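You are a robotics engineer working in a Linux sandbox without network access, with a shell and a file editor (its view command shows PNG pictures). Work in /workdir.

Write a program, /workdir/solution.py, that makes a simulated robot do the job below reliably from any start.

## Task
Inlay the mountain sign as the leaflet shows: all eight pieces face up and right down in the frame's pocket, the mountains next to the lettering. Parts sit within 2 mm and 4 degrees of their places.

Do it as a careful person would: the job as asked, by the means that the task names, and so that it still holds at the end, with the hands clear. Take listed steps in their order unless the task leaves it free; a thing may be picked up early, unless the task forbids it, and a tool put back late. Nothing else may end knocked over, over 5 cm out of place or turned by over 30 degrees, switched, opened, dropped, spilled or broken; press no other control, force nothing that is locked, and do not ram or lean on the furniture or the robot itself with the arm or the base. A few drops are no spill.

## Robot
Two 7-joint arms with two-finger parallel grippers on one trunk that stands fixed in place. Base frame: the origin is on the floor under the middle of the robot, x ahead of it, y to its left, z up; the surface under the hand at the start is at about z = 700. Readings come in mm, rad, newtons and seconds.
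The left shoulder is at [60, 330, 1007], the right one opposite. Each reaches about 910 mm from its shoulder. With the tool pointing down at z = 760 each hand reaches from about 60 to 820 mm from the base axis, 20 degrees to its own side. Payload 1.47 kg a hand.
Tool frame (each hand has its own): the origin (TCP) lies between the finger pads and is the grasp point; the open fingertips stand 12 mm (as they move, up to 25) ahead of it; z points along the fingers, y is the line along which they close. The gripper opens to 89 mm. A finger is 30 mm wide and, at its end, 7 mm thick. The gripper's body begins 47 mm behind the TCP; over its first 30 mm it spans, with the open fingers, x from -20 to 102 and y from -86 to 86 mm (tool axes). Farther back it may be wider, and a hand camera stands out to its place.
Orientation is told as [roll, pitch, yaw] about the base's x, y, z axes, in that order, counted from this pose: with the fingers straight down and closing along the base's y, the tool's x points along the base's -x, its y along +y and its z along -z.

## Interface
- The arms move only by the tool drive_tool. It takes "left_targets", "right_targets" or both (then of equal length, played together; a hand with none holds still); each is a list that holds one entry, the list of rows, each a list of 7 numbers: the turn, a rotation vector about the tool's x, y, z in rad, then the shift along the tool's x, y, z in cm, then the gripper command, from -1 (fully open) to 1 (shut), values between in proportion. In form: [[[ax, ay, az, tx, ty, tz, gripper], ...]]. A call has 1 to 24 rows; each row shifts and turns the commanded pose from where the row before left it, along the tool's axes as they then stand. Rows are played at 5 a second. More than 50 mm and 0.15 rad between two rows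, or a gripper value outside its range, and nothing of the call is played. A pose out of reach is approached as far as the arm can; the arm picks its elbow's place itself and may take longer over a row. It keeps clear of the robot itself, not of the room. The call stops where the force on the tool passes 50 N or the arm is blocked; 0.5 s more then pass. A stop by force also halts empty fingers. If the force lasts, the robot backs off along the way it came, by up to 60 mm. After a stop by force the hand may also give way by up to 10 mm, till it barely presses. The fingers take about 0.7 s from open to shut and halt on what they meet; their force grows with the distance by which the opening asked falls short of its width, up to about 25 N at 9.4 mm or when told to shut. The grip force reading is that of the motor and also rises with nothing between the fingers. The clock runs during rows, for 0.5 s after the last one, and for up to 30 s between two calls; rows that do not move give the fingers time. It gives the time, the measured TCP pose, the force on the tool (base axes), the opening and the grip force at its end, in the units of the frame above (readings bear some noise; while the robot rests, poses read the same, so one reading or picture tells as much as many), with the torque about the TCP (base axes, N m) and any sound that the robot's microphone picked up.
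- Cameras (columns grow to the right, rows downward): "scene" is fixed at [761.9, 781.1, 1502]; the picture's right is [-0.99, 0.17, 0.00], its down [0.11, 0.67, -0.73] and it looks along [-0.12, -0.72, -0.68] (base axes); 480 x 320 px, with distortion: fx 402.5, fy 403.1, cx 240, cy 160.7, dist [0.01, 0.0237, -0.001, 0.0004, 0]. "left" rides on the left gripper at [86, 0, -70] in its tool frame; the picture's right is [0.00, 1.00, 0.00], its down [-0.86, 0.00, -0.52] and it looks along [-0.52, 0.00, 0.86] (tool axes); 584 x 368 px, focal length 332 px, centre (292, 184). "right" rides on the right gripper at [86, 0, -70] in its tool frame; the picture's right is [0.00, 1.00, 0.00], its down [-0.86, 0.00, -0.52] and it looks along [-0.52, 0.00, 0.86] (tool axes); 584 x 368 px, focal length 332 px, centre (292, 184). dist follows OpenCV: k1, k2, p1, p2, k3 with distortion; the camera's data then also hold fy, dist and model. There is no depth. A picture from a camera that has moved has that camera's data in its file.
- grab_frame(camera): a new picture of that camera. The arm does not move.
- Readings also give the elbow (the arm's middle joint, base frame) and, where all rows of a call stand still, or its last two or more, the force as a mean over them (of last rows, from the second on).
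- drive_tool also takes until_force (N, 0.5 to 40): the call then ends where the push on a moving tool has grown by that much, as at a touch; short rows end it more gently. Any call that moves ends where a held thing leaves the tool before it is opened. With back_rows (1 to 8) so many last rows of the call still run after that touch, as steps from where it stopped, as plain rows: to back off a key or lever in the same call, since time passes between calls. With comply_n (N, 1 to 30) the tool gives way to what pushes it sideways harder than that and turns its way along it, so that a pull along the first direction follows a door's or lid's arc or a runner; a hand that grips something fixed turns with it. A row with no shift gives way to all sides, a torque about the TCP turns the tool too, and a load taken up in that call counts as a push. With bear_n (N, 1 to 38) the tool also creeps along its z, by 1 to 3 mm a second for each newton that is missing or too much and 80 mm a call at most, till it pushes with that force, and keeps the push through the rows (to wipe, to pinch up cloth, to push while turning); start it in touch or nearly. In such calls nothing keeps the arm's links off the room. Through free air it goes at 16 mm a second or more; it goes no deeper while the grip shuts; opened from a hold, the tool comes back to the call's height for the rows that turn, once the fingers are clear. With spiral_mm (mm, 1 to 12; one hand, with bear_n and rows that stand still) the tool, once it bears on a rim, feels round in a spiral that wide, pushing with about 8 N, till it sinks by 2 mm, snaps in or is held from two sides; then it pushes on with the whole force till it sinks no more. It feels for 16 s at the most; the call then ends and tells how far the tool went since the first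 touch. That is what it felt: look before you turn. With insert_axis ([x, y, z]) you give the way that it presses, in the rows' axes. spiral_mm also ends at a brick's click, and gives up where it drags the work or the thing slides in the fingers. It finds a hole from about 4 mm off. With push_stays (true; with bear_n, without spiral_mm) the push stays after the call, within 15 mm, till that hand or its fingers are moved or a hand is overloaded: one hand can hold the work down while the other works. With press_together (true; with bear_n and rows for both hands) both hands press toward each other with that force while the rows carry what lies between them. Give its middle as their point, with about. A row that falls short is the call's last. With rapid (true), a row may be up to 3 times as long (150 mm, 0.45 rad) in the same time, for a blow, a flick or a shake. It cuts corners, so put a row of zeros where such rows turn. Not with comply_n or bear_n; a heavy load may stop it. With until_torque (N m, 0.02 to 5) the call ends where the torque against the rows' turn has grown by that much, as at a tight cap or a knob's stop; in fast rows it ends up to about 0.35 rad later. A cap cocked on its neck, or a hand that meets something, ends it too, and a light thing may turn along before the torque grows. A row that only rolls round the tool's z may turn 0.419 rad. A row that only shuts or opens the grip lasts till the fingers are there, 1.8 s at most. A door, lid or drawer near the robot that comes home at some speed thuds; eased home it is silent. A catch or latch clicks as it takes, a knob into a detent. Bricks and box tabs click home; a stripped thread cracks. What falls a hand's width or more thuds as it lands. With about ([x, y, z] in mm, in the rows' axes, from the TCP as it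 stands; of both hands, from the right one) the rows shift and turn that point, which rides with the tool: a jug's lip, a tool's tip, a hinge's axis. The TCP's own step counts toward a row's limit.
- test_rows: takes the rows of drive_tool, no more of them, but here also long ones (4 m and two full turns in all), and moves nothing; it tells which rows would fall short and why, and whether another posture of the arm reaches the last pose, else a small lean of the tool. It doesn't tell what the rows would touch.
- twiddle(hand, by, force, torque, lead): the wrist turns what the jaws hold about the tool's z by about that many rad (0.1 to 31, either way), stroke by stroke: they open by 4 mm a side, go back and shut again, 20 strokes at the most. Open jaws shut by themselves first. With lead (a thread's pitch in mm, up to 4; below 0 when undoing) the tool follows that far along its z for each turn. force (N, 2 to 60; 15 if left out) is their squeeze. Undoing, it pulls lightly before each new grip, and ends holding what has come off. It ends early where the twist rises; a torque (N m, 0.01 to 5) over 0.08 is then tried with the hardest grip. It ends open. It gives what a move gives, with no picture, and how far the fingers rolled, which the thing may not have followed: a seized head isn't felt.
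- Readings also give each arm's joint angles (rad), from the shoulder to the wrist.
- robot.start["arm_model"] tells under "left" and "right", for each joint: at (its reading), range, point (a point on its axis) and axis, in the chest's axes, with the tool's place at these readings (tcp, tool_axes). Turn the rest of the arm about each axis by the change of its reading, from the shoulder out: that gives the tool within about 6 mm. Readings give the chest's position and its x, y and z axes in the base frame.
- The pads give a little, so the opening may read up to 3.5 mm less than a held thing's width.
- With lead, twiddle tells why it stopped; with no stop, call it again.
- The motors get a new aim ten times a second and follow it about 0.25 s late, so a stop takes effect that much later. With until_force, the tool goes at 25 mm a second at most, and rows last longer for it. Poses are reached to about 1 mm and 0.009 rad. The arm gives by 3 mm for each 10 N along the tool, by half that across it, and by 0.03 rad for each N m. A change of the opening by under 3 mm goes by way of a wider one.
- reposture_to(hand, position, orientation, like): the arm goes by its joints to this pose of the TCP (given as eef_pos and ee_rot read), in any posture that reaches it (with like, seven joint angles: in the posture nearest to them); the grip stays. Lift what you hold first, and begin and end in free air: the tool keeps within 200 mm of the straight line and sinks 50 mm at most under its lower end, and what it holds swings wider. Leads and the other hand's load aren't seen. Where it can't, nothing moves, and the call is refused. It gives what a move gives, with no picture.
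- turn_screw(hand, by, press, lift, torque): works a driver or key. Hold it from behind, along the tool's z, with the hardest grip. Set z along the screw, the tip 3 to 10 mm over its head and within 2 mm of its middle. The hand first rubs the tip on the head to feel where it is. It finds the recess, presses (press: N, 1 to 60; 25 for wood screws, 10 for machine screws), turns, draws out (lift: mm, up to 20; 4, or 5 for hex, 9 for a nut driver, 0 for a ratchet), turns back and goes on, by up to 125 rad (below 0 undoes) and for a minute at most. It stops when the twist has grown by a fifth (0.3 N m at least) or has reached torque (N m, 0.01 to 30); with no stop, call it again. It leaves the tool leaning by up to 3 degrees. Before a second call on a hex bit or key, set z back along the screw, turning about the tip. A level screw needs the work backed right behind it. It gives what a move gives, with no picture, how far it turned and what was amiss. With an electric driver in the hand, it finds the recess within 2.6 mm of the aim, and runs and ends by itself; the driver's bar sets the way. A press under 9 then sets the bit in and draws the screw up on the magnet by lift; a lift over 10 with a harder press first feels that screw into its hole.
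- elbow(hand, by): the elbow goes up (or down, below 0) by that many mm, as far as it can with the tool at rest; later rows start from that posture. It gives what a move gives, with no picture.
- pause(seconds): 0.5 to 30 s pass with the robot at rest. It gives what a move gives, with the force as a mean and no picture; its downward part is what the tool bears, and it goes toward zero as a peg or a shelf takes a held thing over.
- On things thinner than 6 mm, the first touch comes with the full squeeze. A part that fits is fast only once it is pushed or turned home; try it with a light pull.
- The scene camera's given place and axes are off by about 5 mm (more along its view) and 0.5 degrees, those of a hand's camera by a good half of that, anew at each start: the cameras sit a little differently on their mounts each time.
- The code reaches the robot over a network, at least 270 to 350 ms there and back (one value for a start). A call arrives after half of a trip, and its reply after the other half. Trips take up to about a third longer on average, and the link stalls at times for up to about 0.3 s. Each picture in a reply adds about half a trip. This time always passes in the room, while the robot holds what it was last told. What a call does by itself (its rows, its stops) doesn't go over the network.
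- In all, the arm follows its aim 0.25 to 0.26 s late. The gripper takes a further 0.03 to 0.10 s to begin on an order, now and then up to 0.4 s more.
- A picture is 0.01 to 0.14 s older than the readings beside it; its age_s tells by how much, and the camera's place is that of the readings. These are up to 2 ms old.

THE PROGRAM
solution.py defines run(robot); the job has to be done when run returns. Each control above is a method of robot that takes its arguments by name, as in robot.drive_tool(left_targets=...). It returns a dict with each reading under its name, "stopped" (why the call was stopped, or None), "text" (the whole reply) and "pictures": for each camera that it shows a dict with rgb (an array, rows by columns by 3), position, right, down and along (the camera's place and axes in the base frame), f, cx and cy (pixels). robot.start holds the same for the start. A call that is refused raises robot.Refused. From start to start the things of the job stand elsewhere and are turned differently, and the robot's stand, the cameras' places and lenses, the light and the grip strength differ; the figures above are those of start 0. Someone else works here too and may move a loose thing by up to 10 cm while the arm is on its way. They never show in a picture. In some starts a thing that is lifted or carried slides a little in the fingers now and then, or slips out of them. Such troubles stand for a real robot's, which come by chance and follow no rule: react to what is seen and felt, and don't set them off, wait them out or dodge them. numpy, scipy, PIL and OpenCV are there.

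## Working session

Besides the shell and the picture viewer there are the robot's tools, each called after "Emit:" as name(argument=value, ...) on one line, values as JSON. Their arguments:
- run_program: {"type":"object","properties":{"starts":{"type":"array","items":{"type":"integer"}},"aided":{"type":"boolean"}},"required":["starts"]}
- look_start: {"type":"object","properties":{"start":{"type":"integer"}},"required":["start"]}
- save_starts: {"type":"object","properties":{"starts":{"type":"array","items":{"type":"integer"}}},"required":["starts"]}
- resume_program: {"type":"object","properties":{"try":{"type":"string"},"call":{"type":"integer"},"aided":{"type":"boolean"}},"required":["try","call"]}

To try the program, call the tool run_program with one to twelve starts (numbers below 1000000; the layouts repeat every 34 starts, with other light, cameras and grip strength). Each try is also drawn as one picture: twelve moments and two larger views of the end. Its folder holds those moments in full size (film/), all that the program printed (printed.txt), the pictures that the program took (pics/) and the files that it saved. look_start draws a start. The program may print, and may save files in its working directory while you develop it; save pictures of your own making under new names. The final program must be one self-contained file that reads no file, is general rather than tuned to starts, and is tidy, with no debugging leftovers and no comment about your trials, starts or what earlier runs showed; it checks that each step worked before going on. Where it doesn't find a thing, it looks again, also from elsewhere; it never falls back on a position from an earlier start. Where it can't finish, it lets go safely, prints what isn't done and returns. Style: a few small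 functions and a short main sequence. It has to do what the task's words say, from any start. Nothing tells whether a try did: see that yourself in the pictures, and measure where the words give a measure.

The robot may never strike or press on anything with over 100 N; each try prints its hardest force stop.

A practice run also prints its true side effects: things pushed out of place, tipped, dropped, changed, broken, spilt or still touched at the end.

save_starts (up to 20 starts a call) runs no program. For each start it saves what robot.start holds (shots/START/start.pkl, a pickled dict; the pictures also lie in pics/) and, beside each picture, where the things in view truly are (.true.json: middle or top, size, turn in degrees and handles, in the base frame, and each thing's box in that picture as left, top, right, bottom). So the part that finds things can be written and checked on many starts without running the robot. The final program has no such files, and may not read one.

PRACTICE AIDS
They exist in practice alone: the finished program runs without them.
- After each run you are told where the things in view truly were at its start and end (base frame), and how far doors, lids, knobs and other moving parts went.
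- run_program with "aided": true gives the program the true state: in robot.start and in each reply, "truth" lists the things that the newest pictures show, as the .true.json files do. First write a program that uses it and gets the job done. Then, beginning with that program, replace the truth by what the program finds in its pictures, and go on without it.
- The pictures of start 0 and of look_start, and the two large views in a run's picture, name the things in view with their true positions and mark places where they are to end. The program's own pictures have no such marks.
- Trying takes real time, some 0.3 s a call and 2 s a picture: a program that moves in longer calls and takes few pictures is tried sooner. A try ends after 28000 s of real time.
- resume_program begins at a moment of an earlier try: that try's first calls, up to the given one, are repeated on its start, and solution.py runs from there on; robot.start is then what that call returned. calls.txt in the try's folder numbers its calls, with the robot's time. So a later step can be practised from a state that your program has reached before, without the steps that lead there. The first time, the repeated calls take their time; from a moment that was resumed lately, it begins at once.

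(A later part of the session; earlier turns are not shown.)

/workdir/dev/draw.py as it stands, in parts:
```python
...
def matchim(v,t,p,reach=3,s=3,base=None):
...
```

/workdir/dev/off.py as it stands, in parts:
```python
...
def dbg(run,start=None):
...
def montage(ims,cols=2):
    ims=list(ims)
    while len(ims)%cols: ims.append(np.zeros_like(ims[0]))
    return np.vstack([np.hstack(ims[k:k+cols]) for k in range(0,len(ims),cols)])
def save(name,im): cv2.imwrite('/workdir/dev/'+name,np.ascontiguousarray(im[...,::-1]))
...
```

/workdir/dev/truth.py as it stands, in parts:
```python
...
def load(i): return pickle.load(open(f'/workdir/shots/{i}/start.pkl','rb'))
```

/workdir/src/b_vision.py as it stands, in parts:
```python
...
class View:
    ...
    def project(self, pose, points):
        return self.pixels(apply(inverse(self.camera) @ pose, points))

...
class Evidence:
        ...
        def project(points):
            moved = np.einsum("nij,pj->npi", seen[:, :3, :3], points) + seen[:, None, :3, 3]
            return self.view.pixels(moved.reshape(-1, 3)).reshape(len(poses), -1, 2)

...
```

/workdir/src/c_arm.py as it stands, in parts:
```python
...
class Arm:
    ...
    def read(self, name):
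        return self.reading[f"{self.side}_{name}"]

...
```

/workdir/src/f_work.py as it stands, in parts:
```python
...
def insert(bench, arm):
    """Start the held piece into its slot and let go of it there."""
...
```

```bash
cd /workdir && sed -n '22,48p' runs/012_start22/printed.txt | cut -c1-200; echo; grep -v "  at \|found\|track frame\|test:" runs/012_start21/printed.txt | cut -c1-170 | grep -v "PLAN" | head -110
```

```text
[81 119s] found red mountain piece 4 0.79 <816.9 53.7 699.3 yaw -150.0 tilt -0.0,-0.0>
[81 119s] found red mountain piece 2 0.78 <657.2 174.4 699.3 yaw -145.6 tilt -0.0,0.0>
[81 119s] PLAN brown mountain piece 1 right 0.88 39.70 57.70 <-2.6 -10.0 45.1 az 90.0 z 0.00,0.07> None
[84 141s]   at right <469.1 -77.3 803.8 az -37.0 z 0.06,-0.04> stretch 401 roll -1.84/-1.63
[85 141s]   track brown mountain piece 1 [0.77 0.77] <0.4 1.2 0.0 yaw 0.3 tilt -0.0,-0.0>
[90 151s] gripped 40.20 39.70 <-0.0 -1.0 0.3 yaw -0.1 tilt 0.0,-0.1>
[91 154s]   at right <470.9 -77.0 809.5 az -36.4 z 0.05,-0.04> stretch 405 roll -1.85/-1.65
[92 154s]   track brown mountain piece 1 [0.84] <1.3 -0.6 -0.1 yaw 0.0 tilt -0.0,0.7>
  STOP stopped in row 12 (right hand): the held thing left the tool; the commanded pose is now the measured one
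[93 158s]   at right <678.1 24.4 806.7 az -45.4 z 0.05,-0.04> stretch 634 roll -1.79/-1.65
Looking again: the brown mountain piece 1 slipped out of the fingers.
[95 161s]   at right <580.2 46.6 951.9 az -44.9 z 0.00,-0.00> stretch 598 roll -1.73/-1.56
[96 161s] frame [0.96 0.00 0.00] <652.9 -32.5 699.3 yaw -135.3 tilt -0.0,-0.0>
[98 166s]   at right <675.8 4.0 896.0 az -120.2 z 0.19,0.34> stretch 559 roll -0.82/-0.63
[101 171s]   at right <614.3 58.1 875.7 az -30.0 z 0.13,-0.07> stretch 595 roll -1.90/-1.73
[104 175s]   at right <688.4 27.0 923.2 az -105.1 z 0.07,0.28> stretch 616 roll -0.95/-0.81
[105 175s] found brown mountain piece 3 0.90 <506.8 65.7 699.3 yaw -138.0 tilt 0.0,-0.0>
[105 175s] found blue sky piece 4 0.87 <592.4 107.6 699.3 yaw -126.5 tilt 0.0,-0.0>
[105 175s] found blue sky piece 3 0.84 <759.1 104.1 699.3 yaw -137.2 tilt -0.0,0.0>
[105 175s] found blue sky piece 1 0.84 <437.4 -30.3 699.3 yaw 133.1 tilt 0.0,0.0>
[105 175s] found red mountain piece 2 0.83 <657.0 174.3 699.3 yaw -145.3 tilt -0.0,0.0>
[105 175s] found red mountain piece 4 0.78 <816.6 53.3 699.3 yaw -150.0 tilt -0.0,-0.0>
[105 175s] located brown mountain piece 1 0.76 <642.0 -37.6 729.8 az 103.7 z 0.97,0.25> <68.7 11.2 17.5 az -121.0 z -0.87,0.50>
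Looking again: no way to get hold of the brown mountain piece 1.
[107 190s]   at right <577.2 46.1 952.1 az -45.1 z 0.00,0.00> stretch 595 roll -1.73/-1.56
[108 190s] frame [0.95 0.00 0.00] <653.2 -32.5 699.3 yaw -135.3 tilt 0.0,-0.0>
[110 195s]   at right <649.7 -17.5 895.3 az -104.9 z 0.05,0.19> stretch 574 roll -0.95/-0.81

[2 0s] frame [0.82 0.00 0.00 0.64 0.00 0.00 0.00 0.00 0.00] <452.2 281.6 698.7 yaw -89.0 tilt -0.0,-0.0>
[68 85s] frame [0.00 0.00 0.00 0.80 0.00 0.00 0.85 0.00 0.00 0.68 0.00 0.00 0.00 0.97 0.00 0.00] <454.2 284.1 699.0 yaw -89.0 tilt 0.0,-0.0>
[77 110s] mount 0.92 <452.5 284.0 699.6 yaw -88.9 tilt -0.0,-0.0>
[79 117s] touched -0.27 [0.20 -1.10 1.00] stopped in row 14 (left hand): the force on the tool changed by as muc
[80 119s] calibrated left 0.92 <1.3 -2.0 0.3 yaw -0.1 tilt -0.1,-0.2> <452.5 283.9 699.4 yaw -88.9 tilt -0.0,-0.0>
[83 141s]   track brown mountain piece 1 [0.96] <0.4 -0.3 0.0 yaw -0.6 tilt -0.0,0.0>
[88 151s] gripped 39.50 39.70 <-0.5 0.7 -0.3 yaw -0.1 tilt 0.0,0.2>
[90 154s]   track brown mountain piece 1 [0.79 0.95] <1.0 2.1 -0.8 yaw -0.4 tilt -0.6,-1.9>
[92 158s]   track brown mountain piece 1 [0.91] <0.0 0.0 -0.0 yaw 0.0 tilt -0.0,0.1>
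[98 166s]   track brown mountain piece 1 [0.88] <0.0 -0.1 -0.0 yaw -0.0 tilt 0.0,-0.1>
[99 168s] aimed <1.6 1.4 1.5 yaw -0.0 tilt 0.2,0.1> 5.07 [0.00 0.00 -0.10] False
[100 171s] entered <1.1 2.2 -2.1 yaw -0.0 tilt 0.2,0.1> 1.47 [-0.40 -0.50 -0.40] False
[101 173s] rested <0.2 0.1 -3.2 yaw 0.1 tilt 0.2,-0.1> 0.53 [0.60 -1.50 0.70] False
[105 181s] touched -0.06 [-0.40 0.00 -0.20] stopped in row 13 (left hand): the force on the tool changed by as muc
[109 187s]   track red mountain piece 2 [0.89] <-0.3 -1.2 0.0 yaw 1.1 tilt -0.0,-0.0>
[113 196s] gripped 39.30 39.70 <0.2 -0.3 -0.1 yaw 0.2 tilt 0.0,-0.2>
[115 199s]   track red mountain piece 2 [0.87] <-0.1 1.9 -0.3 yaw -0.0 tilt 0.0,-0.2>
[117 203s]   track red mountain piece 2 [0.87] <-0.0 0.0 -0.0 yaw -0.0 tilt 0.0,0.0>
[119 211s] laid <0.0 0.0 -0.2 yaw -0.0 tilt -0.1,0.0>
[124 218s]   track red mountain piece 2 [0.94] <-0.8 -1.1 0.0 yaw -0.3 tilt -0.0,-0.0>
[128 227s] gripped 39.80 39.70 <-0.0 0.4 0.4 yaw -0.1 tilt -0.1,-0.2>
[130 230s]   track red mountain piece 2 [0.83] <0.7 1.8 -0.1 yaw 0.0 tilt -0.0,-0.6>
[132 233s]   track red mountain piece 2 [0.90] <0.1 0.1 -0.1 yaw 0.0 tilt -0.0,0.2>
[138 242s]   track red mountain piece 2 [0.83] <-0.7 0.1 -0.0 yaw 0.0 tilt -0.0,-0.3>
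[142 247s] aimed <-0.5 2.3 2.4 yaw -0.2 tilt 0.1,-0.2> 5.72 [0.90 -1.40 -0.20] False
[143 250s] entered <-0.5 1.5 -2.4 yaw -0.2 tilt 0.0,-0.2> 0.92 [-0.50 -1.20 -0.20] False
[144 252s] rested <-0.8 1.0 -2.3 yaw 0.0 tilt 0.1,0.3> 0.91 [2.20 0.20 1.10] False
[148 260s] touched -0.40 [-0.80 0.30 1.40] stopped in row 12 (left hand): the force on the tool changed by as muc
[160 283s] mount 0.99 <452.1 284.4 699.5 yaw -88.5 tilt -0.0,-0.0>
[160 283s] calibrated right 0.99 <1.1 0.6 -4.0 yaw -0.1 tilt -0.1,0.0> <452.1 284.4 699.5 yaw -88.5 tilt -0.0,-0.0>
[163 288s]   track brown mountain piece 3 [0.98] <1.2 1.2 0.0 yaw -0.2 tilt 0.0,-0.0>
[168 298s] gripped 39.60 39.70 <0.4 1.0 -0.4 yaw -0.2 tilt 0.2,0.2>
[170 301s]   track brown mountain piece 3 [0.86] <0.0 0.3 0.1 yaw 0.0 tilt -0.0,-0.4>
[172 305s]   track brown mountain piece 3 [0.79 0.81] <0.7 0.5 -0.1 yaw -0.0 tilt -0.0,0.2>
[178 313s]   track brown mountain piece 3 [0.83] <0.1 -0.1 -0.0 yaw -0.0 tilt -0.0,-0.1>
[180 316s] aimed <-0.8 1.3 2.6 yaw 0.2 tilt -0.1,-0.4> 6.32 [0.70 -0.80 0.10] False
[181 319s] entered <-2.0 2.5 -3.7 yaw 0.2 tilt -0.1,-0.4> 0.02 [0.50 -0.20 0.90] False
[182 321s] rested <-0.4 -0.5 -2.6 yaw 0.1 tilt -0.1,-0.2> 1.18 [2.70 -0.30 -0.10] False
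[186 329s] touched -0.06 [0.10 0.30 -0.20] stopped in row 13 (right hand): the force on the tool changed by as mu
[191 341s]   track red mountain piece 4 [0.94] <0.5 -0.7 0.0 yaw -0.0 tilt 0.0,-0.0>
[196 350s] gripped 39.90 39.70 <0.0 -0.5 -0.2 yaw -0.1 tilt 0.1,0.0>
[198 353s]   track red mountain piece 4 [0.88] <-0.1 1.9 -0.0 yaw 0.0 tilt -0.0,-0.6>
[200 357s]   track red mountain piece 4 [0.94] <-0.1 0.0 -0.0 yaw 0.0 tilt -0.0,-0.3>
[205 364s]   track red mountain piece 4 [0.83] <-0.3 0.0 0.0 yaw 0.0 tilt -0.0,-0.3>
[206 367s] aimed <-1.2 1.3 2.6 yaw -0.1 tilt -0.2,0.0> 5.72 [-0.20 -1.30 -1.40] False
[207 369s] entered <-1.1 1.6 -3.1 yaw -0.1 tilt -0.3,0.0> 0.02 [0.50 -1.00 -0.30] False
[208 371s] rested <0.4 0.4 -2.4 yaw -0.2 tilt -0.3,0.4> 0.63 [2.30 1.10 0.00] False
[212 379s] touched 0.04 [-0.10 -0.30 0.80] stopped in row 13 (left hand): the force on the tool changed by as muc
[216 385s]   track blue sky piece 1 [0.98] <0.2 0.0 0.0 yaw 0.3 tilt 0.0,-0.0>
[218 391s] gripped 39.50 39.70 <0.2 0.6 -0.6 yaw 0.3 tilt -0.1,0.0>
[220 394s]   track blue sky piece 1 [0.90] <0.7 1.5 -0.1 yaw 0.0 tilt -0.0,-0.7>
[222 398s]   track blue sky piece 1 [0.77 0.90] <-0.1 -1.4 -1.3 yaw 0.1 tilt 0.7,-0.7>
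[226 405s]   track blue sky piece 1 [0.90] <0.1 0.1 0.0 yaw 0.0 tilt 0.0,0.2>
[229 410s] aimed <1.0 -0.6 1.9 yaw 0.1 tilt -0.4,-0.1> 7.36 [2.50 2.60 0.00] False
[230 412s] entered <0.7 -0.2 -4.1 yaw 0.1 tilt -0.4,-0.2> 1.29 [2.00 2.50 -0.60] False
[231 414s] rested <1.0 -0.1 -5.3 yaw 0.1 tilt -0.4,-0.2> 0.09 [1.10 1.30 0.10] False
[235 422s] touched -0.14 [-0.80 0.50 0.00] stopped in row 12 (left hand): the force on the tool changed by as muc
[239 428s]   track blue sky piece 2 [0.82] <0.2 -0.1 0.0 yaw -0.2 tilt -0.0,-0.0>
[244 438s] gripped 39.60 39.70 <-0.1 0.5 -0.5 yaw -0.0 tilt 0.0,0.2>
[246 441s]   track blue sky piece 2 [0.60 0.85] <1.1 -1.4 -1.3 yaw 2.2 tilt 1.7,-1.0>
[248 445s]   track blue sky piece 2 [0.79 0.80] <-0.1 0.0 -0.0 yaw -0.0 tilt 0.0,-0.2>
[252 452s]   track blue sky piece 2 [0.83] <0.0 0.1 0.0 yaw -0.0 tilt 0.0,0.1>
[254 455s] aimed <0.6 -0.5 2.6 yaw 0.2 tilt 0.0,0.1> 8.57 [3.80 -0.20 0.80] False
[255 458s] entered <1.5 -2.1 -6.2 yaw 0.2 tilt 0.1,-0.1> -0.37 [2.90 -2.00 0.50] False
[256 460s] rested <-0.3 -1.5 -6.0 yaw 0.2 tilt 0.1,-0.2> -0.19 [1.60 -3.00 -0.10] False
[260 468s] touched -0.11 [-0.80 0.20 1.20] stopped in row 12 (left hand): the force on the tool changed by as muc
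[264 474s]   track blue sky piece 3 [1.00] <0.9 0.3 -0.0 yaw 0.3 tilt -0.0,-0.0>
[269 484s] gripped 39.80 39.70 <-0.2 -0.5 0.5 yaw 0.2 tilt -0.1,-0.1>
[271 487s]   track blue sky piece 3 [0.83] <-0.4 1.6 -0.2 yaw -0.0 tilt 0.0,0.1>
[273 491s]   track blue sky piece 3 [0.66 0.87] <0.0 -1.1 -1.0 yaw 0.4 tilt 0.8,-1.1>
[279 499s]   track blue sky piece 3 [0.91] <-0.1 -0.0 0.1 yaw -0.0 tilt 0.0,0.1>
[283 505s] aimed <-0.4 -0.1 1.8 yaw 0.2 tilt -0.2,0.5> 6.51 [2.40 1.20 1.20] False
[284 508s] entered <-0.5 -0.0 -3.7 yaw 0.2 tilt -0.1,0.5> 1.01 [4.00 -0.60 2.20] False
[285 509s] rested <-0.5 -0.1 -4.3 yaw 0.2 tilt -0.1,0.4> 0.39 [3.20 0.00 1.30] False
[289 517s] touched -0.19 [0.70 0.20 -0.10] stopped in row 12 (left hand): the force on the tool changed by as muc
[301 532s]   track blue sky piece 4 [0.91] <1.4 1.0 0.0 yaw 0.2 tilt 0.0,-0.0>
[306 542s] gripped 39.70 39.70 <-0.2 0.9 -0.1 yaw 0.3 tilt -0.0,0.5>
[308 545s]   track blue sky piece 4 [0.88] <0.0 0.8 0.0 yaw -0.0 tilt 0.0,-0.3>
[310 548s]   track blue sky piece 4 [0.82] <-0.1 -0.0 0.0 yaw -0.0 tilt -0.0,-0.4>
[312 556s] laid <-0.1 0.9 0.2 yaw 0.3 tilt -0.1,-0.1>
[318 568s]   track blue sky piece 4 [0.81] <1.2 -0.6 0.0 yaw -0.1 tilt 0.0,0.0>
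[323 578s] gripped 40.20 39.70 <-0.5 -0.7 0.3 yaw 0.2 tilt 0.2,0.1>
[325 580s]   track blue sky piece 4 [0.72 0.92] <1.5 0.4 -1.3 yaw -0.1 tilt 0.1,2.2>
[327 584s]   track blue sky piece 4 [0.85] <-0.1 -0.1 0.1 yaw 0.0 tilt -0.0,0.0>
[333 592s]   track blue sky piece 4 [0.65 0.43] <0.2 -0.1 0.0 yaw 0.0 tilt 0.0,0.1>
[335 596s] aimed <-0.9 -0.5 2.1 yaw -0.0 tilt 0.2,0.2> 6.61 [2.00 -3.10 -0.60] False
[336 599s] entered <-0.8 -0.5 -4.4 yaw -0.0 tilt 0.1,0.1> 0.13 [1.20 -3.20 1.40] False
[337 601s] rested <-0.8 -0.4 -4.5 yaw -0.1 tilt 0.0,0.1> 0.03 [0.70 -1.50 -0.10] False
[341 610s] touched -0.09 [0.30 -1.20 0.00] stopped in row 14 (right hand): the force on the tool changed by as mu
```

```bash
cd /workdir && ls runs/012_start17 runs/012_start17/pics | head -30; head -20 runs/012_start17/calls.txt; grep "  at " runs/012_start17/printed.txt | cut -c1-130; cat dev/draw.py; cat dev/truth.py | head -40
```

```text
runs/012_start17:
calls.txt
dbg.pkl
film
film.png
pics
printed.txt
solution.py

runs/012_start17/pics:
000_left.json
000_left.png
000_right.json
000_right.png
000_scene.json
000_scene.png
001_left.json
001_left.png
002_right.json
002_right.png
007_right.json
007_right.png
011_right.json
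011_right.png
014_right.json
014_right.png
018_right.json
018_right.png
023_right.json
023_right.png
1 0.3 s grab_frame
2 0.8 s grab_frame
3 3.9 s drive_tool
4 6.9 s drive_tool
5 8.9 s drive_tool
6 9.2 s grab_frame
7 10.5 s test_rows
8 14.1 s drive_tool
9 14.4 s grab_frame
10 14.9 s test_rows
11 16.9 s drive_tool
12 17.3 s grab_frame
13 17.8 s test_rows
14 20.0 s drive_tool
15 20.3 s grab_frame
16 20.8 s test_rows
17 26.4 s drive_tool
18 30.0 s drive_tool
19 30.3 s grab_frame
20 30.8 s test_rows
[4 7s]   at left <309.9 346.4 1039.9 az 30.2 z 0.00,-0.00> stretch 329 roll 2.68/2.66
[8 14s]   at right <343.9 92.0 1029.7 az -59.9 z 0.34,-0.59> stretch 584 roll -0.88/-1.13
[18 30s]   at right <442.9 -407.8 1027.7 az 59.7 z 0.34,0.59> stretch 371 roll 1.24/2.43
[27 40s]   at right <542.6 -107.5 1029.3 az 90.4 z 0.00,0.68> stretch 464 roll 1.38/2.39
[36 50s]   at right <643.9 -208.7 1031.1 az 120.0 z 0.14,-0.26> stretch 565 roll 1.43/1.80
[45 60s]   at right <644.4 -409.0 1030.2 az 90.3 z -0.00,-0.30> stretch 571 roll 1.61/1.96
[54 70s]   at right <541.9 -8.4 1030.1 az 120.0 z 0.15,-0.26> stretch 577 roll 1.80/2.15
[61 79s]   at right <644.7 -307.6 1029.0 az 30.1 z 0.59,0.34> stretch 424 roll 2.04/3.06
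[70 104s]   at right <650.4 -121.9 863.0 az 149.7 z 0.17,-0.10> stretch 529 roll 1.03/1.43
[73 108s]   at right <642.6 -172.2 850.9 az 90.2 z 0.00,0.15> stretch 527 roll 1.68/2.15
[83 145s]   at right <539.9 -240.4 801.9 az -18.6 z 0.00,0.01> stretch 413 roll -2.64/-1.82
[88 155s]   at right <541.7 -239.7 807.1 az -18.3 z -0.01,-0.00> stretch 418 roll -2.64/-1.83
[90 159s]   at right <667.9 -53.8 807.1 az -42.3 z 0.01,0.02> stretch 590 roll -1.99/-1.49
[112 191s]   at right <312.6 -348.7 1038.4 az -119.6 z 0.00,0.00> stretch 329 roll -1.13/-0.20
[114 196s]   at left <642.0 -94.3 859.6 az 105.0 z 0.10,-0.37> stretch 581 roll 0.97/0.83
[117 201s]   at left <591.4 -128.0 849.1 az 15.1 z 0.15,0.04> stretch 611 roll 2.07/1.94
[120 206s]   at left <647.5 -113.0 884.3 az 104.9 z 0.08,-0.29> stretch 613 roll 0.83/0.72
[124 215s]   at left <625.4 97.5 796.5 az -55.2 z -0.00,0.00> stretch 538 roll -2.57/-2.33
[129 225s]   at left <626.8 98.3 800.1 az -55.7 z -0.00,0.00> stretch 538 roll -2.56/-2.32
[136 240s]   at left <616.8 99.1 796.8 az -72.0 z -0.00,0.02> stretch 531 roll -2.30/-2.08
[137 245s]   at left <309.7 345.8 1040.4 az -60.1 z 0.00,0.00> stretch 329 roll -2.03/-2.45
[139 251s]   at right <617.0 101.2 803.2 az -72.1 z -0.00,0.00> stretch 630 roll -1.23/-1.33
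[144 261s]   at right <616.5 97.8 806.9 az -72.1 z -0.00,0.00> stretch 628 roll -1.23/-1.33
[146 265s]   at right <653.4 -92.1 807.1 az -43.2 z 0.00,0.01> stretch 564 roll -2.01/-2.14
[162 292s]   at right <471.6 -27.8 803.2 az -30.8 z -0.00,0.00> stretch 437 roll -1.97/-2.05
[167 302s]   at right <471.8 -28.0 808.1 az -30.3 z 0.00,-0.01> stretch 437 roll -1.97/-2.05
[169 306s]   at right <621.7 -120.7 805.7 az -43.2 z -0.01,0.00> stretch 526 roll -2.04/-2.15
[186 336s]   at right <797.3 -28.4 778.3 az 171.1 z 0.70,-0.11> stretch 604 roll 1.37/0.49
[191 347s]   at right <798.6 -30.9 781.8 az 172.7 z 0.70,-0.09> stretch 601 roll 1.32/0.45
[193 351s]   at right <569.4 101.8 778.3 az -175.0 z 0.68,0.07> stretch 498 roll 1.80/0.37
[198 362s]   at right <567.6 101.5 778.9 az -174.7 z 0.69,0.07> stretch 497 roll 1.82/0.39
[200 368s]   at right <610.1 105.3 804.2 az -42.8 z -0.00,-0.00> stretch 628 roll -1.72/-1.78
[206 379s]   at right <609.0 105.5 807.5 az -42.8 z -0.00,0.01> stretch 626 roll -1.73/-1.79
[208 383s]   at right <583.6 -141.0 808.3 az -43.3 z -0.01,0.00> stretch 484 roll -2.04/-2.16
[230 421s]   at right <477.5 -152.8 802.1 az -19.8 z 0.00,0.00> stretch 380 roll -2.39/-2.44
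[232 425s]   at right <725.8 -101.6 801.0 az -42.9 z 0.00,0.01> stretch 628 roll -2.07/-2.13
[249 457s]   at right <309.4 -346.4 1039.8 az -60.1 z -0.00,0.00> stretch 330 roll -2.16/-1.88
[251 462s]   at left <722.1 184.6 790.5 az 155.9 z -0.00,0.00> stretch 603 roll 0.20/0.43
[256 473s]   at left <721.7 184.2 794.0 az 155.5 z 0.00,0.00> stretch 602 roll 0.21/0.44
[258 477s]   at left <477.3 -50.4 791.4 az 137.2 z 0.00,-0.01> stretch 487 roll 0.02/0.28
[263 489s]   at left <475.5 -50.9 789.0 az 136.9 z 0.01,-0.02> stretch 483 roll 0.01/0.28
[264 493s]   at left <312.0 347.4 1040.8 az 169.7 z -0.00,-0.00> stretch 332 roll 0.25/-0.30
[266 498s]   at right <485.4 -60.6 797.2 az -43.3 z 0.00,0.00> stretch 428 roll -1.82/-1.88
[271 508s]   at right <484.5 -61.7 801.4 az -43.2 z 0.00,-0.00> stretch 428 roll -1.82/-1.86
[273 512s]   at right <698.3 -137.3 801.0 az -43.2 z -0.00,0.01> stretch 592 roll -2.10/-2.17
[289 541s]   at right <310.7 -348.1 1038.2 az -59.7 z -0.00,0.00> stretch 329 roll -2.17/-1.97
[291 550s]   at right <750.5 2.4 778.8 az -131.9 z 0.39,0.43> stretch 580 roll -0.93/-0.99
[298 562s]   at right <748.5 4.4 782.9 az -132.0 z 0.38,0.42> stretch 579 roll -0.91/-0.98
[300 567s]   at right <461.3 -72.6 778.2 az -136.6 z 0.36,0.47> stretch 341 roll -1.86/-2.47
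[307 583s]   at right <477.0 -59.2 797.7 az 136.8 z 0.00,-0.00> stretch 422 roll 1.33/-1.31
[311 593s]   at right <476.2 -60.6 800.6 az 135.4 z 0.00,-0.00> stretch 421 roll 1.36/-1.29
[313 596s]   at right <599.4 -127.9 800.7 az 136.3 z 0.02,-0.00> stretch 498 roll 1.13/-1.82
[314 597s]   at right <599.4 -127.5 801.2 az 136.3 z 0.02,-0.00> stretch 498 roll 1.13/-1.80
[315 598s]   at right <599.1 -125.2 801.9 az 136.3 z 0.02,-0.00> stretch 499 roll 1.14/-1.80
[316 600s]   at right <598.8 -124.0 802.0 az 136.3 z 0.02,-0.00> stretch 499 roll 1.14/-1.80
[317 604s]   at right <374.3 -294.0 984.6 az -112.9 z 0.01,-0.00> stretch 327 roll -1.05/-3.06
def maskim(v):
    m=v.masks;o=v.rgb*0.25
    for k,c in (('maple',(200,200,100)),('blue',(0,100,255)),('red',(255,0,0)),('brown',(0,200,0))): o[m[k]>0]=c
    return o.astype(np.uint8)
def overlay(v,items,s=2,base=None):
    im=cv2.resize((v.rgb if base is None else base).astype(np.uint8),None,fx=s,fy=s,interpolation=cv2.INTER_CUBIC)
    for t,p,c in items:
        pts,_,_=edge_points(t,p,v,True)
        for u in v.project(p,pts):
            if v.shows(u[None])[0]: cv2.circle(im,tuple(np.round((u+.5)*s-.5).astype(int)),1,c,-1)
    return im
def matchim(v,t,p,reach=3,s=3,base=None):
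    im=cv2.resize(((v.rgb/255)**.7*255 if base is None else base).astype(np.uint8),None,fx=s,fy=s,interpolation=cv2.INTER_CUBIC)
    P,_,_=edge_points(t,p,v,reach<4)
    for u in v.project(p,P): cv2.circle(im,tuple(np.round((u+.5)*s-.5).astype(int)),2,(0,120,255) if v.shows(u[None],5)[0] else (90,90,90),-1)
    pts,pix,n,N=match_edges(t,p,v,reach)
    r=((pix-v.project(p,pts))*n).sum(1)
    for u,e in zip(pix,r): cv2.circle(im,tuple(np.round((u+.5)*s-.5).astype(int)),2,(0,255,0) if abs(e)<.8 else (255,0,255),-1)
    return im
import json,pickle,numpy as np
def ident(t):
    n=t['name'].split()[0]; L=int(t['size'][1])
    return {('brown',73):'M1',('red',74):'M2',('brown',66):'M3',('red',66):'M4',('blue',72):'S1',('blue',75):'S4',('maple',160):'F'}.get((n,L), 'S23' if n=='blue' else None)
def truth(i):
    ts=[t for t in json.load(open(f'/workdir/shots/{i}/pics/000_scene.true.json'))['things'] if ident(t)]
    o={};k=0
    for t in ts:
        n=ident(t)
        if n=='S23': n=['S2','S3'][k];k+=1
        o[n]=(t['centre'][0],t['centre'][1],np.radians(t['yaw']))
    return o
def load(i): return pickle.load(open(f'/workdir/shots/{i}/start.pkl','rb'))
```

View /workdir/runs/012_start17/film.png

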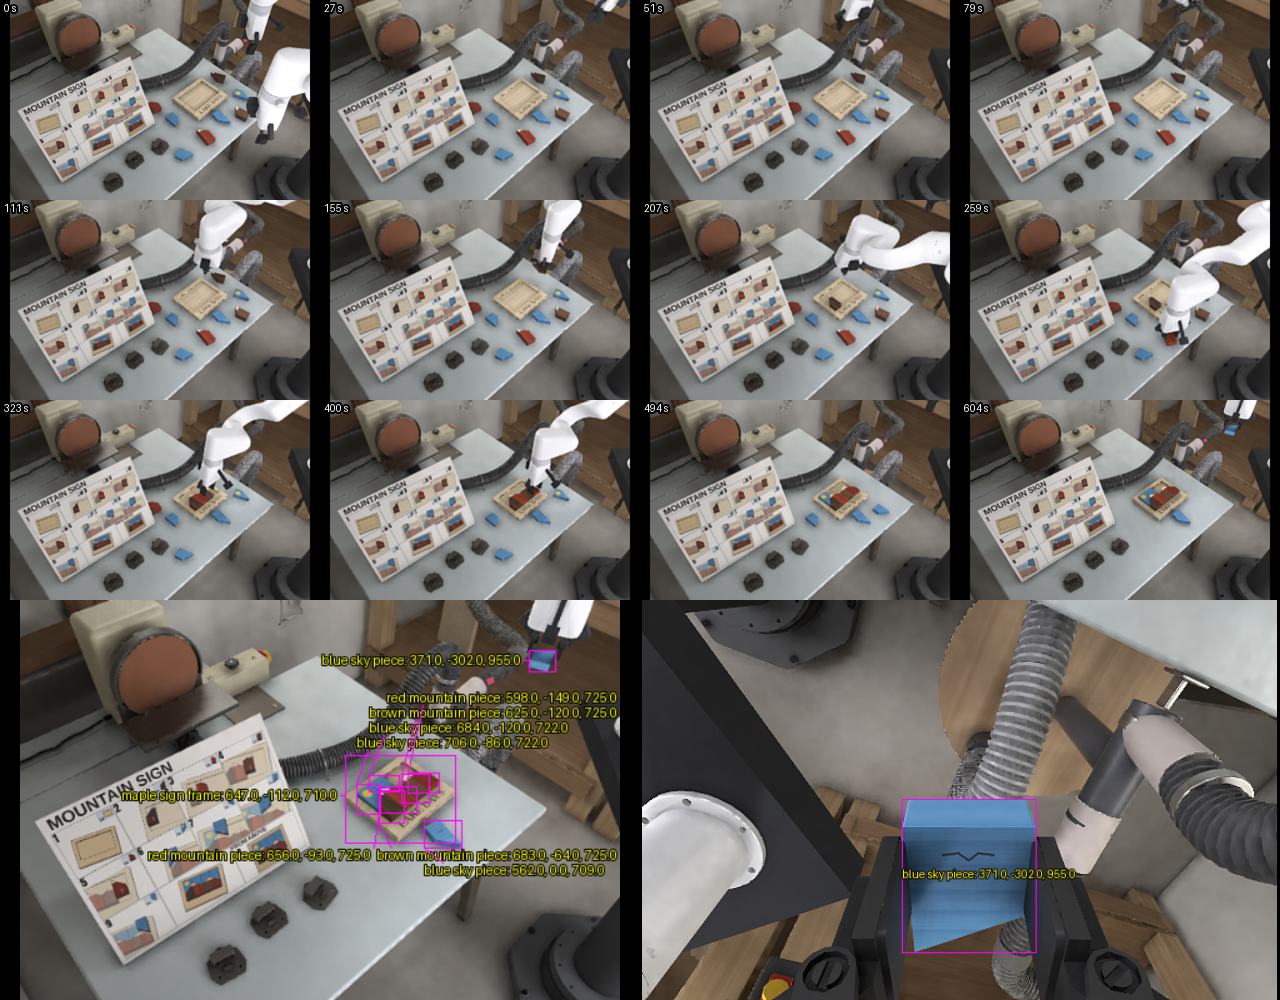

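```bash
cd /workdir && python3 -c "
import sys; sys.path.insert(0,'dev')
from truth import *
s=load(0)
np.set_printoptions(precision=3,suppress=True,linewidth=200)
for side in ('left','right'):
    m=s['arm_model'][side]
    print(side, m.keys())
    for k,v in m.items(): print(k,np.array(v))
for i in range(24):
    s=load(i); print(i,s['left_joint angles'],s['right_joint angles'], s['chest position'])
"; ls dev; cat runs/012_start17/pics/308_right.json 2>/dev/null | head -30
```

```text
left dict_keys(['at', 'range', 'point', 'axis', 'slides', 'tcp', 'tool_axes'])
at [ 0.897 -0.273 -0.43   2.122 -0.118  1.271 -2.625]
range [[-3.054  3.054]
 [-2.025  2.059]
 [-3.054  3.054]
 [-0.052  3.159]
 [-3.054  3.054]
 [-1.658  3.107]
 [-3.054  3.054]]
point [[ 60.  330.    0. ]
 [ 60.  330.    0. ]
 [ 10.7 391.7 282.2]
 [ 56.5 369.5 295. ]
 [365.4 204.8 267.4]
 [365.4 204.8 267.4]
 [431.5 167.3 170.4]]
axis [[ 0.     0.    -1.   ]
 [ 0.782  0.624  0.   ]
 [ 0.168 -0.211 -0.963]
 [ 0.46   0.881 -0.113]
 [-0.831  0.471  0.295]
 [ 0.493  0.87   0.   ]
 [ 0.    -0.     1.   ]]
slides [False False False False False False False]
tcp [431.5 167.3  20.6]
tool_axes [[-1. -0.  0.]
 [-0.  1.  0.]
 [ 0.  0. -1.]]
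right dict_keys(['at', 'range', 'point', 'axis', 'slides', 'tcp', 'tool_axes'])
at [-1.036  0.533  1.329  1.795 -0.545  1.255 -2.7  ]
range [[-3.054  3.054]
 [-2.025  2.059]
 [-3.054  3.054]
 [-0.052  3.159]
 [-3.054  3.054]
 [-1.658  3.107]
 [-3.054  3.054]]
point [[  60.  -330.     0. ]
 [  60.  -330.     0. ]
 [ 135.9 -458.   252.4]
 [ 185.2 -441.3  246. ]
 [ 515.4 -329.7  202.8]
 [ 515.4 -329.7  202.8]
 [ 584.1 -297.2  105.8]]
axis [[ 0.     0.     1.   ]
 [ 0.86   0.51   0.   ]
 [ 0.259 -0.437  0.862]
 [-0.22   0.842  0.493]
 [ 0.859  0.406 -0.31 ]
 [-0.427  0.904  0.   ]
 [ 0.     0.    -1.   ]]
slides [False False False False False False False]
tcp [ 584.1 -297.2  -44. ]
tool_axes [[-1. -0. -0.]
 [-0.  1.  0.]
 [ 0.  0. -1.]]
0 [0.897, -0.272, -0.431, 2.122, -0.119, 1.271, -2.625] [-1.035, 0.532, 1.328, 1.794, -0.545, 1.255, -2.7] [-0.1, -0.0, 1007.0]
1 [0.442, -0.068, 0.093, 1.984, 0.007, 1.225, -2.611] [1.787, -0.754, -1.349, 1.92, -0.737, 1.464, -2.527] [0.1, 0.0, 1006.9]
2 [-0.059, 0.082, 0.312, 1.95, -0.028, 1.114, -2.876] [1.51, -0.703, -1.096, 2.049, -0.616, 1.482, -2.548] [0.0, -0.0, 1007.1]
3 [0.14, 0.035, 0.208, 1.979, -0.009, 1.127, -2.791] [1.857, -0.677, -1.396, 1.925, -0.677, 1.403, -2.498] [0.0, 0.1, 1007.2]
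4 [0.843, -0.209, -0.36, 2.093, -0.077, 1.246, -2.627] [-0.899, 0.473, 1.354, 1.803, -0.485, 1.265, -2.555] [-0.1, 0.2, 1006.9]
5 [1.426, -0.606, -0.836, 2.138, -0.44, 1.45, -2.398] [0.497, -0.038, 0.051, 2.021, 0.002, 1.159, -2.594] [0.0, 0.0, 1006.9]
6 [0.134, 0.059, 0.321, 1.939, -0.023, 1.145, -2.676] [1.154, -0.347, -0.651, 2.124, -0.215, 1.304, -2.553] [-0.1, -0.0, 1006.8]
7 [0.866, -0.234, -0.391, 2.117, -0.094, 1.243, -2.628] [1.166, -0.237, -0.665, 2.162, -0.157, 1.171, -2.564] [-0.2, -0.2, 1006.9]
8 [-0.709, -0.393, 0.131, 2.217, 0.052, 1.314, 2.539] [0.74, 0.312, 0.068, 1.447, -0.019, 1.384, -2.332] [-0.2, 0.0, 1007.1]
9 [1.213, -0.604, -0.719, 2.227, -0.389, 1.407, -2.487] [1.133, -0.232, -0.607, 2.028, -0.136, 1.307, -2.567] [-0.1, -0.1, 1007.0]
10 [-1.117, -0.403, 0.534, 2.14, 0.206, 1.36, 2.478] [0.766, 0.351, 0.063, 1.527, -0.023, 1.264, -2.309] [0.1, -0.2, 1007.1]
11 [1.265, -0.426, -0.744, 2.142, -0.291, 1.332, -2.503] [1.588, -0.644, -1.145, 2.213, -0.607, 1.286, -2.414] [0.0, -0.2, 1006.9]
12 [0.36, -0.056, 0.084, 1.997, 0.005, 1.201, -2.702] [1.475, -0.759, -0.934, 2.14, -0.586, 1.524, -2.412] [-0.1, 0.1, 1006.9]
13 [0.124, 0.044, 0.126, 1.915, -0.007, 1.182, -2.889] [-0.834, 0.569, 1.232, 1.658, -0.552, 1.316, -2.646] [0.0, -0.1, 1006.9]
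14 [0.588, -0.115, -0.089, 2.091, -0.01, 1.164, -2.635] [1.986, -0.881, -1.377, 1.887, -0.86, 1.513, -2.363] [-0.0, 0.1, 1007.1]
15 [0.764, -0.129, -0.271, 2.145, -0.038, 1.121, -2.628] [1.606, -0.677, -1.077, 2.194, -0.6, 1.354, -2.356] [-0.1, -0.0, 1006.9]
16 [0.822, -0.175, -0.325, 2.046, -0.058, 1.262, -2.621] [1.789, -0.438, -1.34, 2.007, -0.449, 1.272, -2.527] [-0.1, -0.0, 1006.9]
17 [0.147, 0.007, 0.127, 2.105, -0.002, 1.028, -2.864] [1.871, -0.438, -1.372, 2.086, -0.468, 1.19, -2.436] [-0.0, 0.1, 1006.9]
18 [0.721, -0.108, -0.466, 2.173, -0.056, 1.068, -2.857] [1.155, -0.23, -0.634, 2.077, -0.143, 1.255, -2.564] [0.0, -0.0, 1006.9]
19 [0.764, -0.154, -0.473, 2.131, -0.077, 1.148, -2.815] [1.852, -0.871, -1.354, 1.901, -0.845, 1.517, -2.473] [-0.1, -0.0, 1006.9]
20 [0.817, -0.178, -0.33, 2.115, -0.061, 1.196, -2.627] [1.677, -0.562, -1.143, 2.073, -0.52, 1.356, -2.419] [0.1, -0.0, 1007.1]
21 [-0.674, -0.478, 0.316, 2.232, 0.147, 1.37, 2.721] [0.538, 0.206, 0.202, 1.716, -0.044, 1.225, -2.391] [-0.1, 0.3, 1007.1]
22 [1.599, -0.731, -1.082, 2.068, -0.632, 1.489, -2.435] [-0.49, 0.695, 1.068, 1.433, -0.611, 1.368, -2.543] [0.0, 0.1, 1006.9]
23 [0.922, -0.305, -0.461, 2.142, -0.14, 1.278, -2.621] [-0.866, 0.529, 1.281, 1.796, -0.538, 1.23, -2.573] [-0.1, -0.0, 1007.0]
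a.png
b.png
cloud17.npy
col.py
draw.py
leaf.png
lib0.py
logpatch.py
m.png
m_left_0.png
m_left_1.png
m_left_2.png
m_right_0.png
m_right_1.png
m_right_2.png
m_scene_0.png
m_scene_1.png
m_scene_2.png
main_q.py
main_survey.py
meas.py
mont.py
o1.txt
o2.txt
off.py
src_009
t2.py
t3.py
t4.py
t5.py
t6.py
t7.py
t8.py
t_vis.py
tab.py
top_009_start0.png
top_009_start17.png
truth.py
world.py
{"position": [421.4, -1.9, 867.3], "right": [0.6853, 0.7283, 0.0029], "down": [0.6219, -0.5873, 0.5181], "along": [0.379, -0.3532, -0.8554], "f": 332.1, "cx": 292.0, "cy": 184.0, "age_s": 0.023}
```

```bash
cd /workdir && cat > dev/t9.py <<'E'
exec(open('/workdir/dev/off.py').read())
def show(run,ns,name):
    b,V,d=dbg(run); ims=[]
    th={t.name:t for t in [b.frame,*b.pieces]}
    for k,nm,p0,p1 in d['tracks']:
        v=V[k]
        if v.n in ns and nm!='frame':
            t=th[nm]; a=v.arm; a.mount=d['views'][k]['mount']
            for p in (p0,p1):
                im=matchim(v,t,p,3,3)
                c=v.project(p,t.corners).mean(0)*3
                x0=int(np.clip(c[0]-330,0,im.shape[1]-660)); y0=int(np.clip(c[1]-330,0,im.shape[0]-660))
                ims.append(im[y0:y0+660,x0:x0+660])
    save(name,montage(ims,2))
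if __name__=='__main__':
    show(sys.argv[1],list(map(int,sys.argv[2:])),'a.png')
E
python3 dev/t9.py 012_start0 315 319; cp dev/a.png dev/b.png; python3 dev/t9.py 012_start21 115 246
```

```text
(no output)
```

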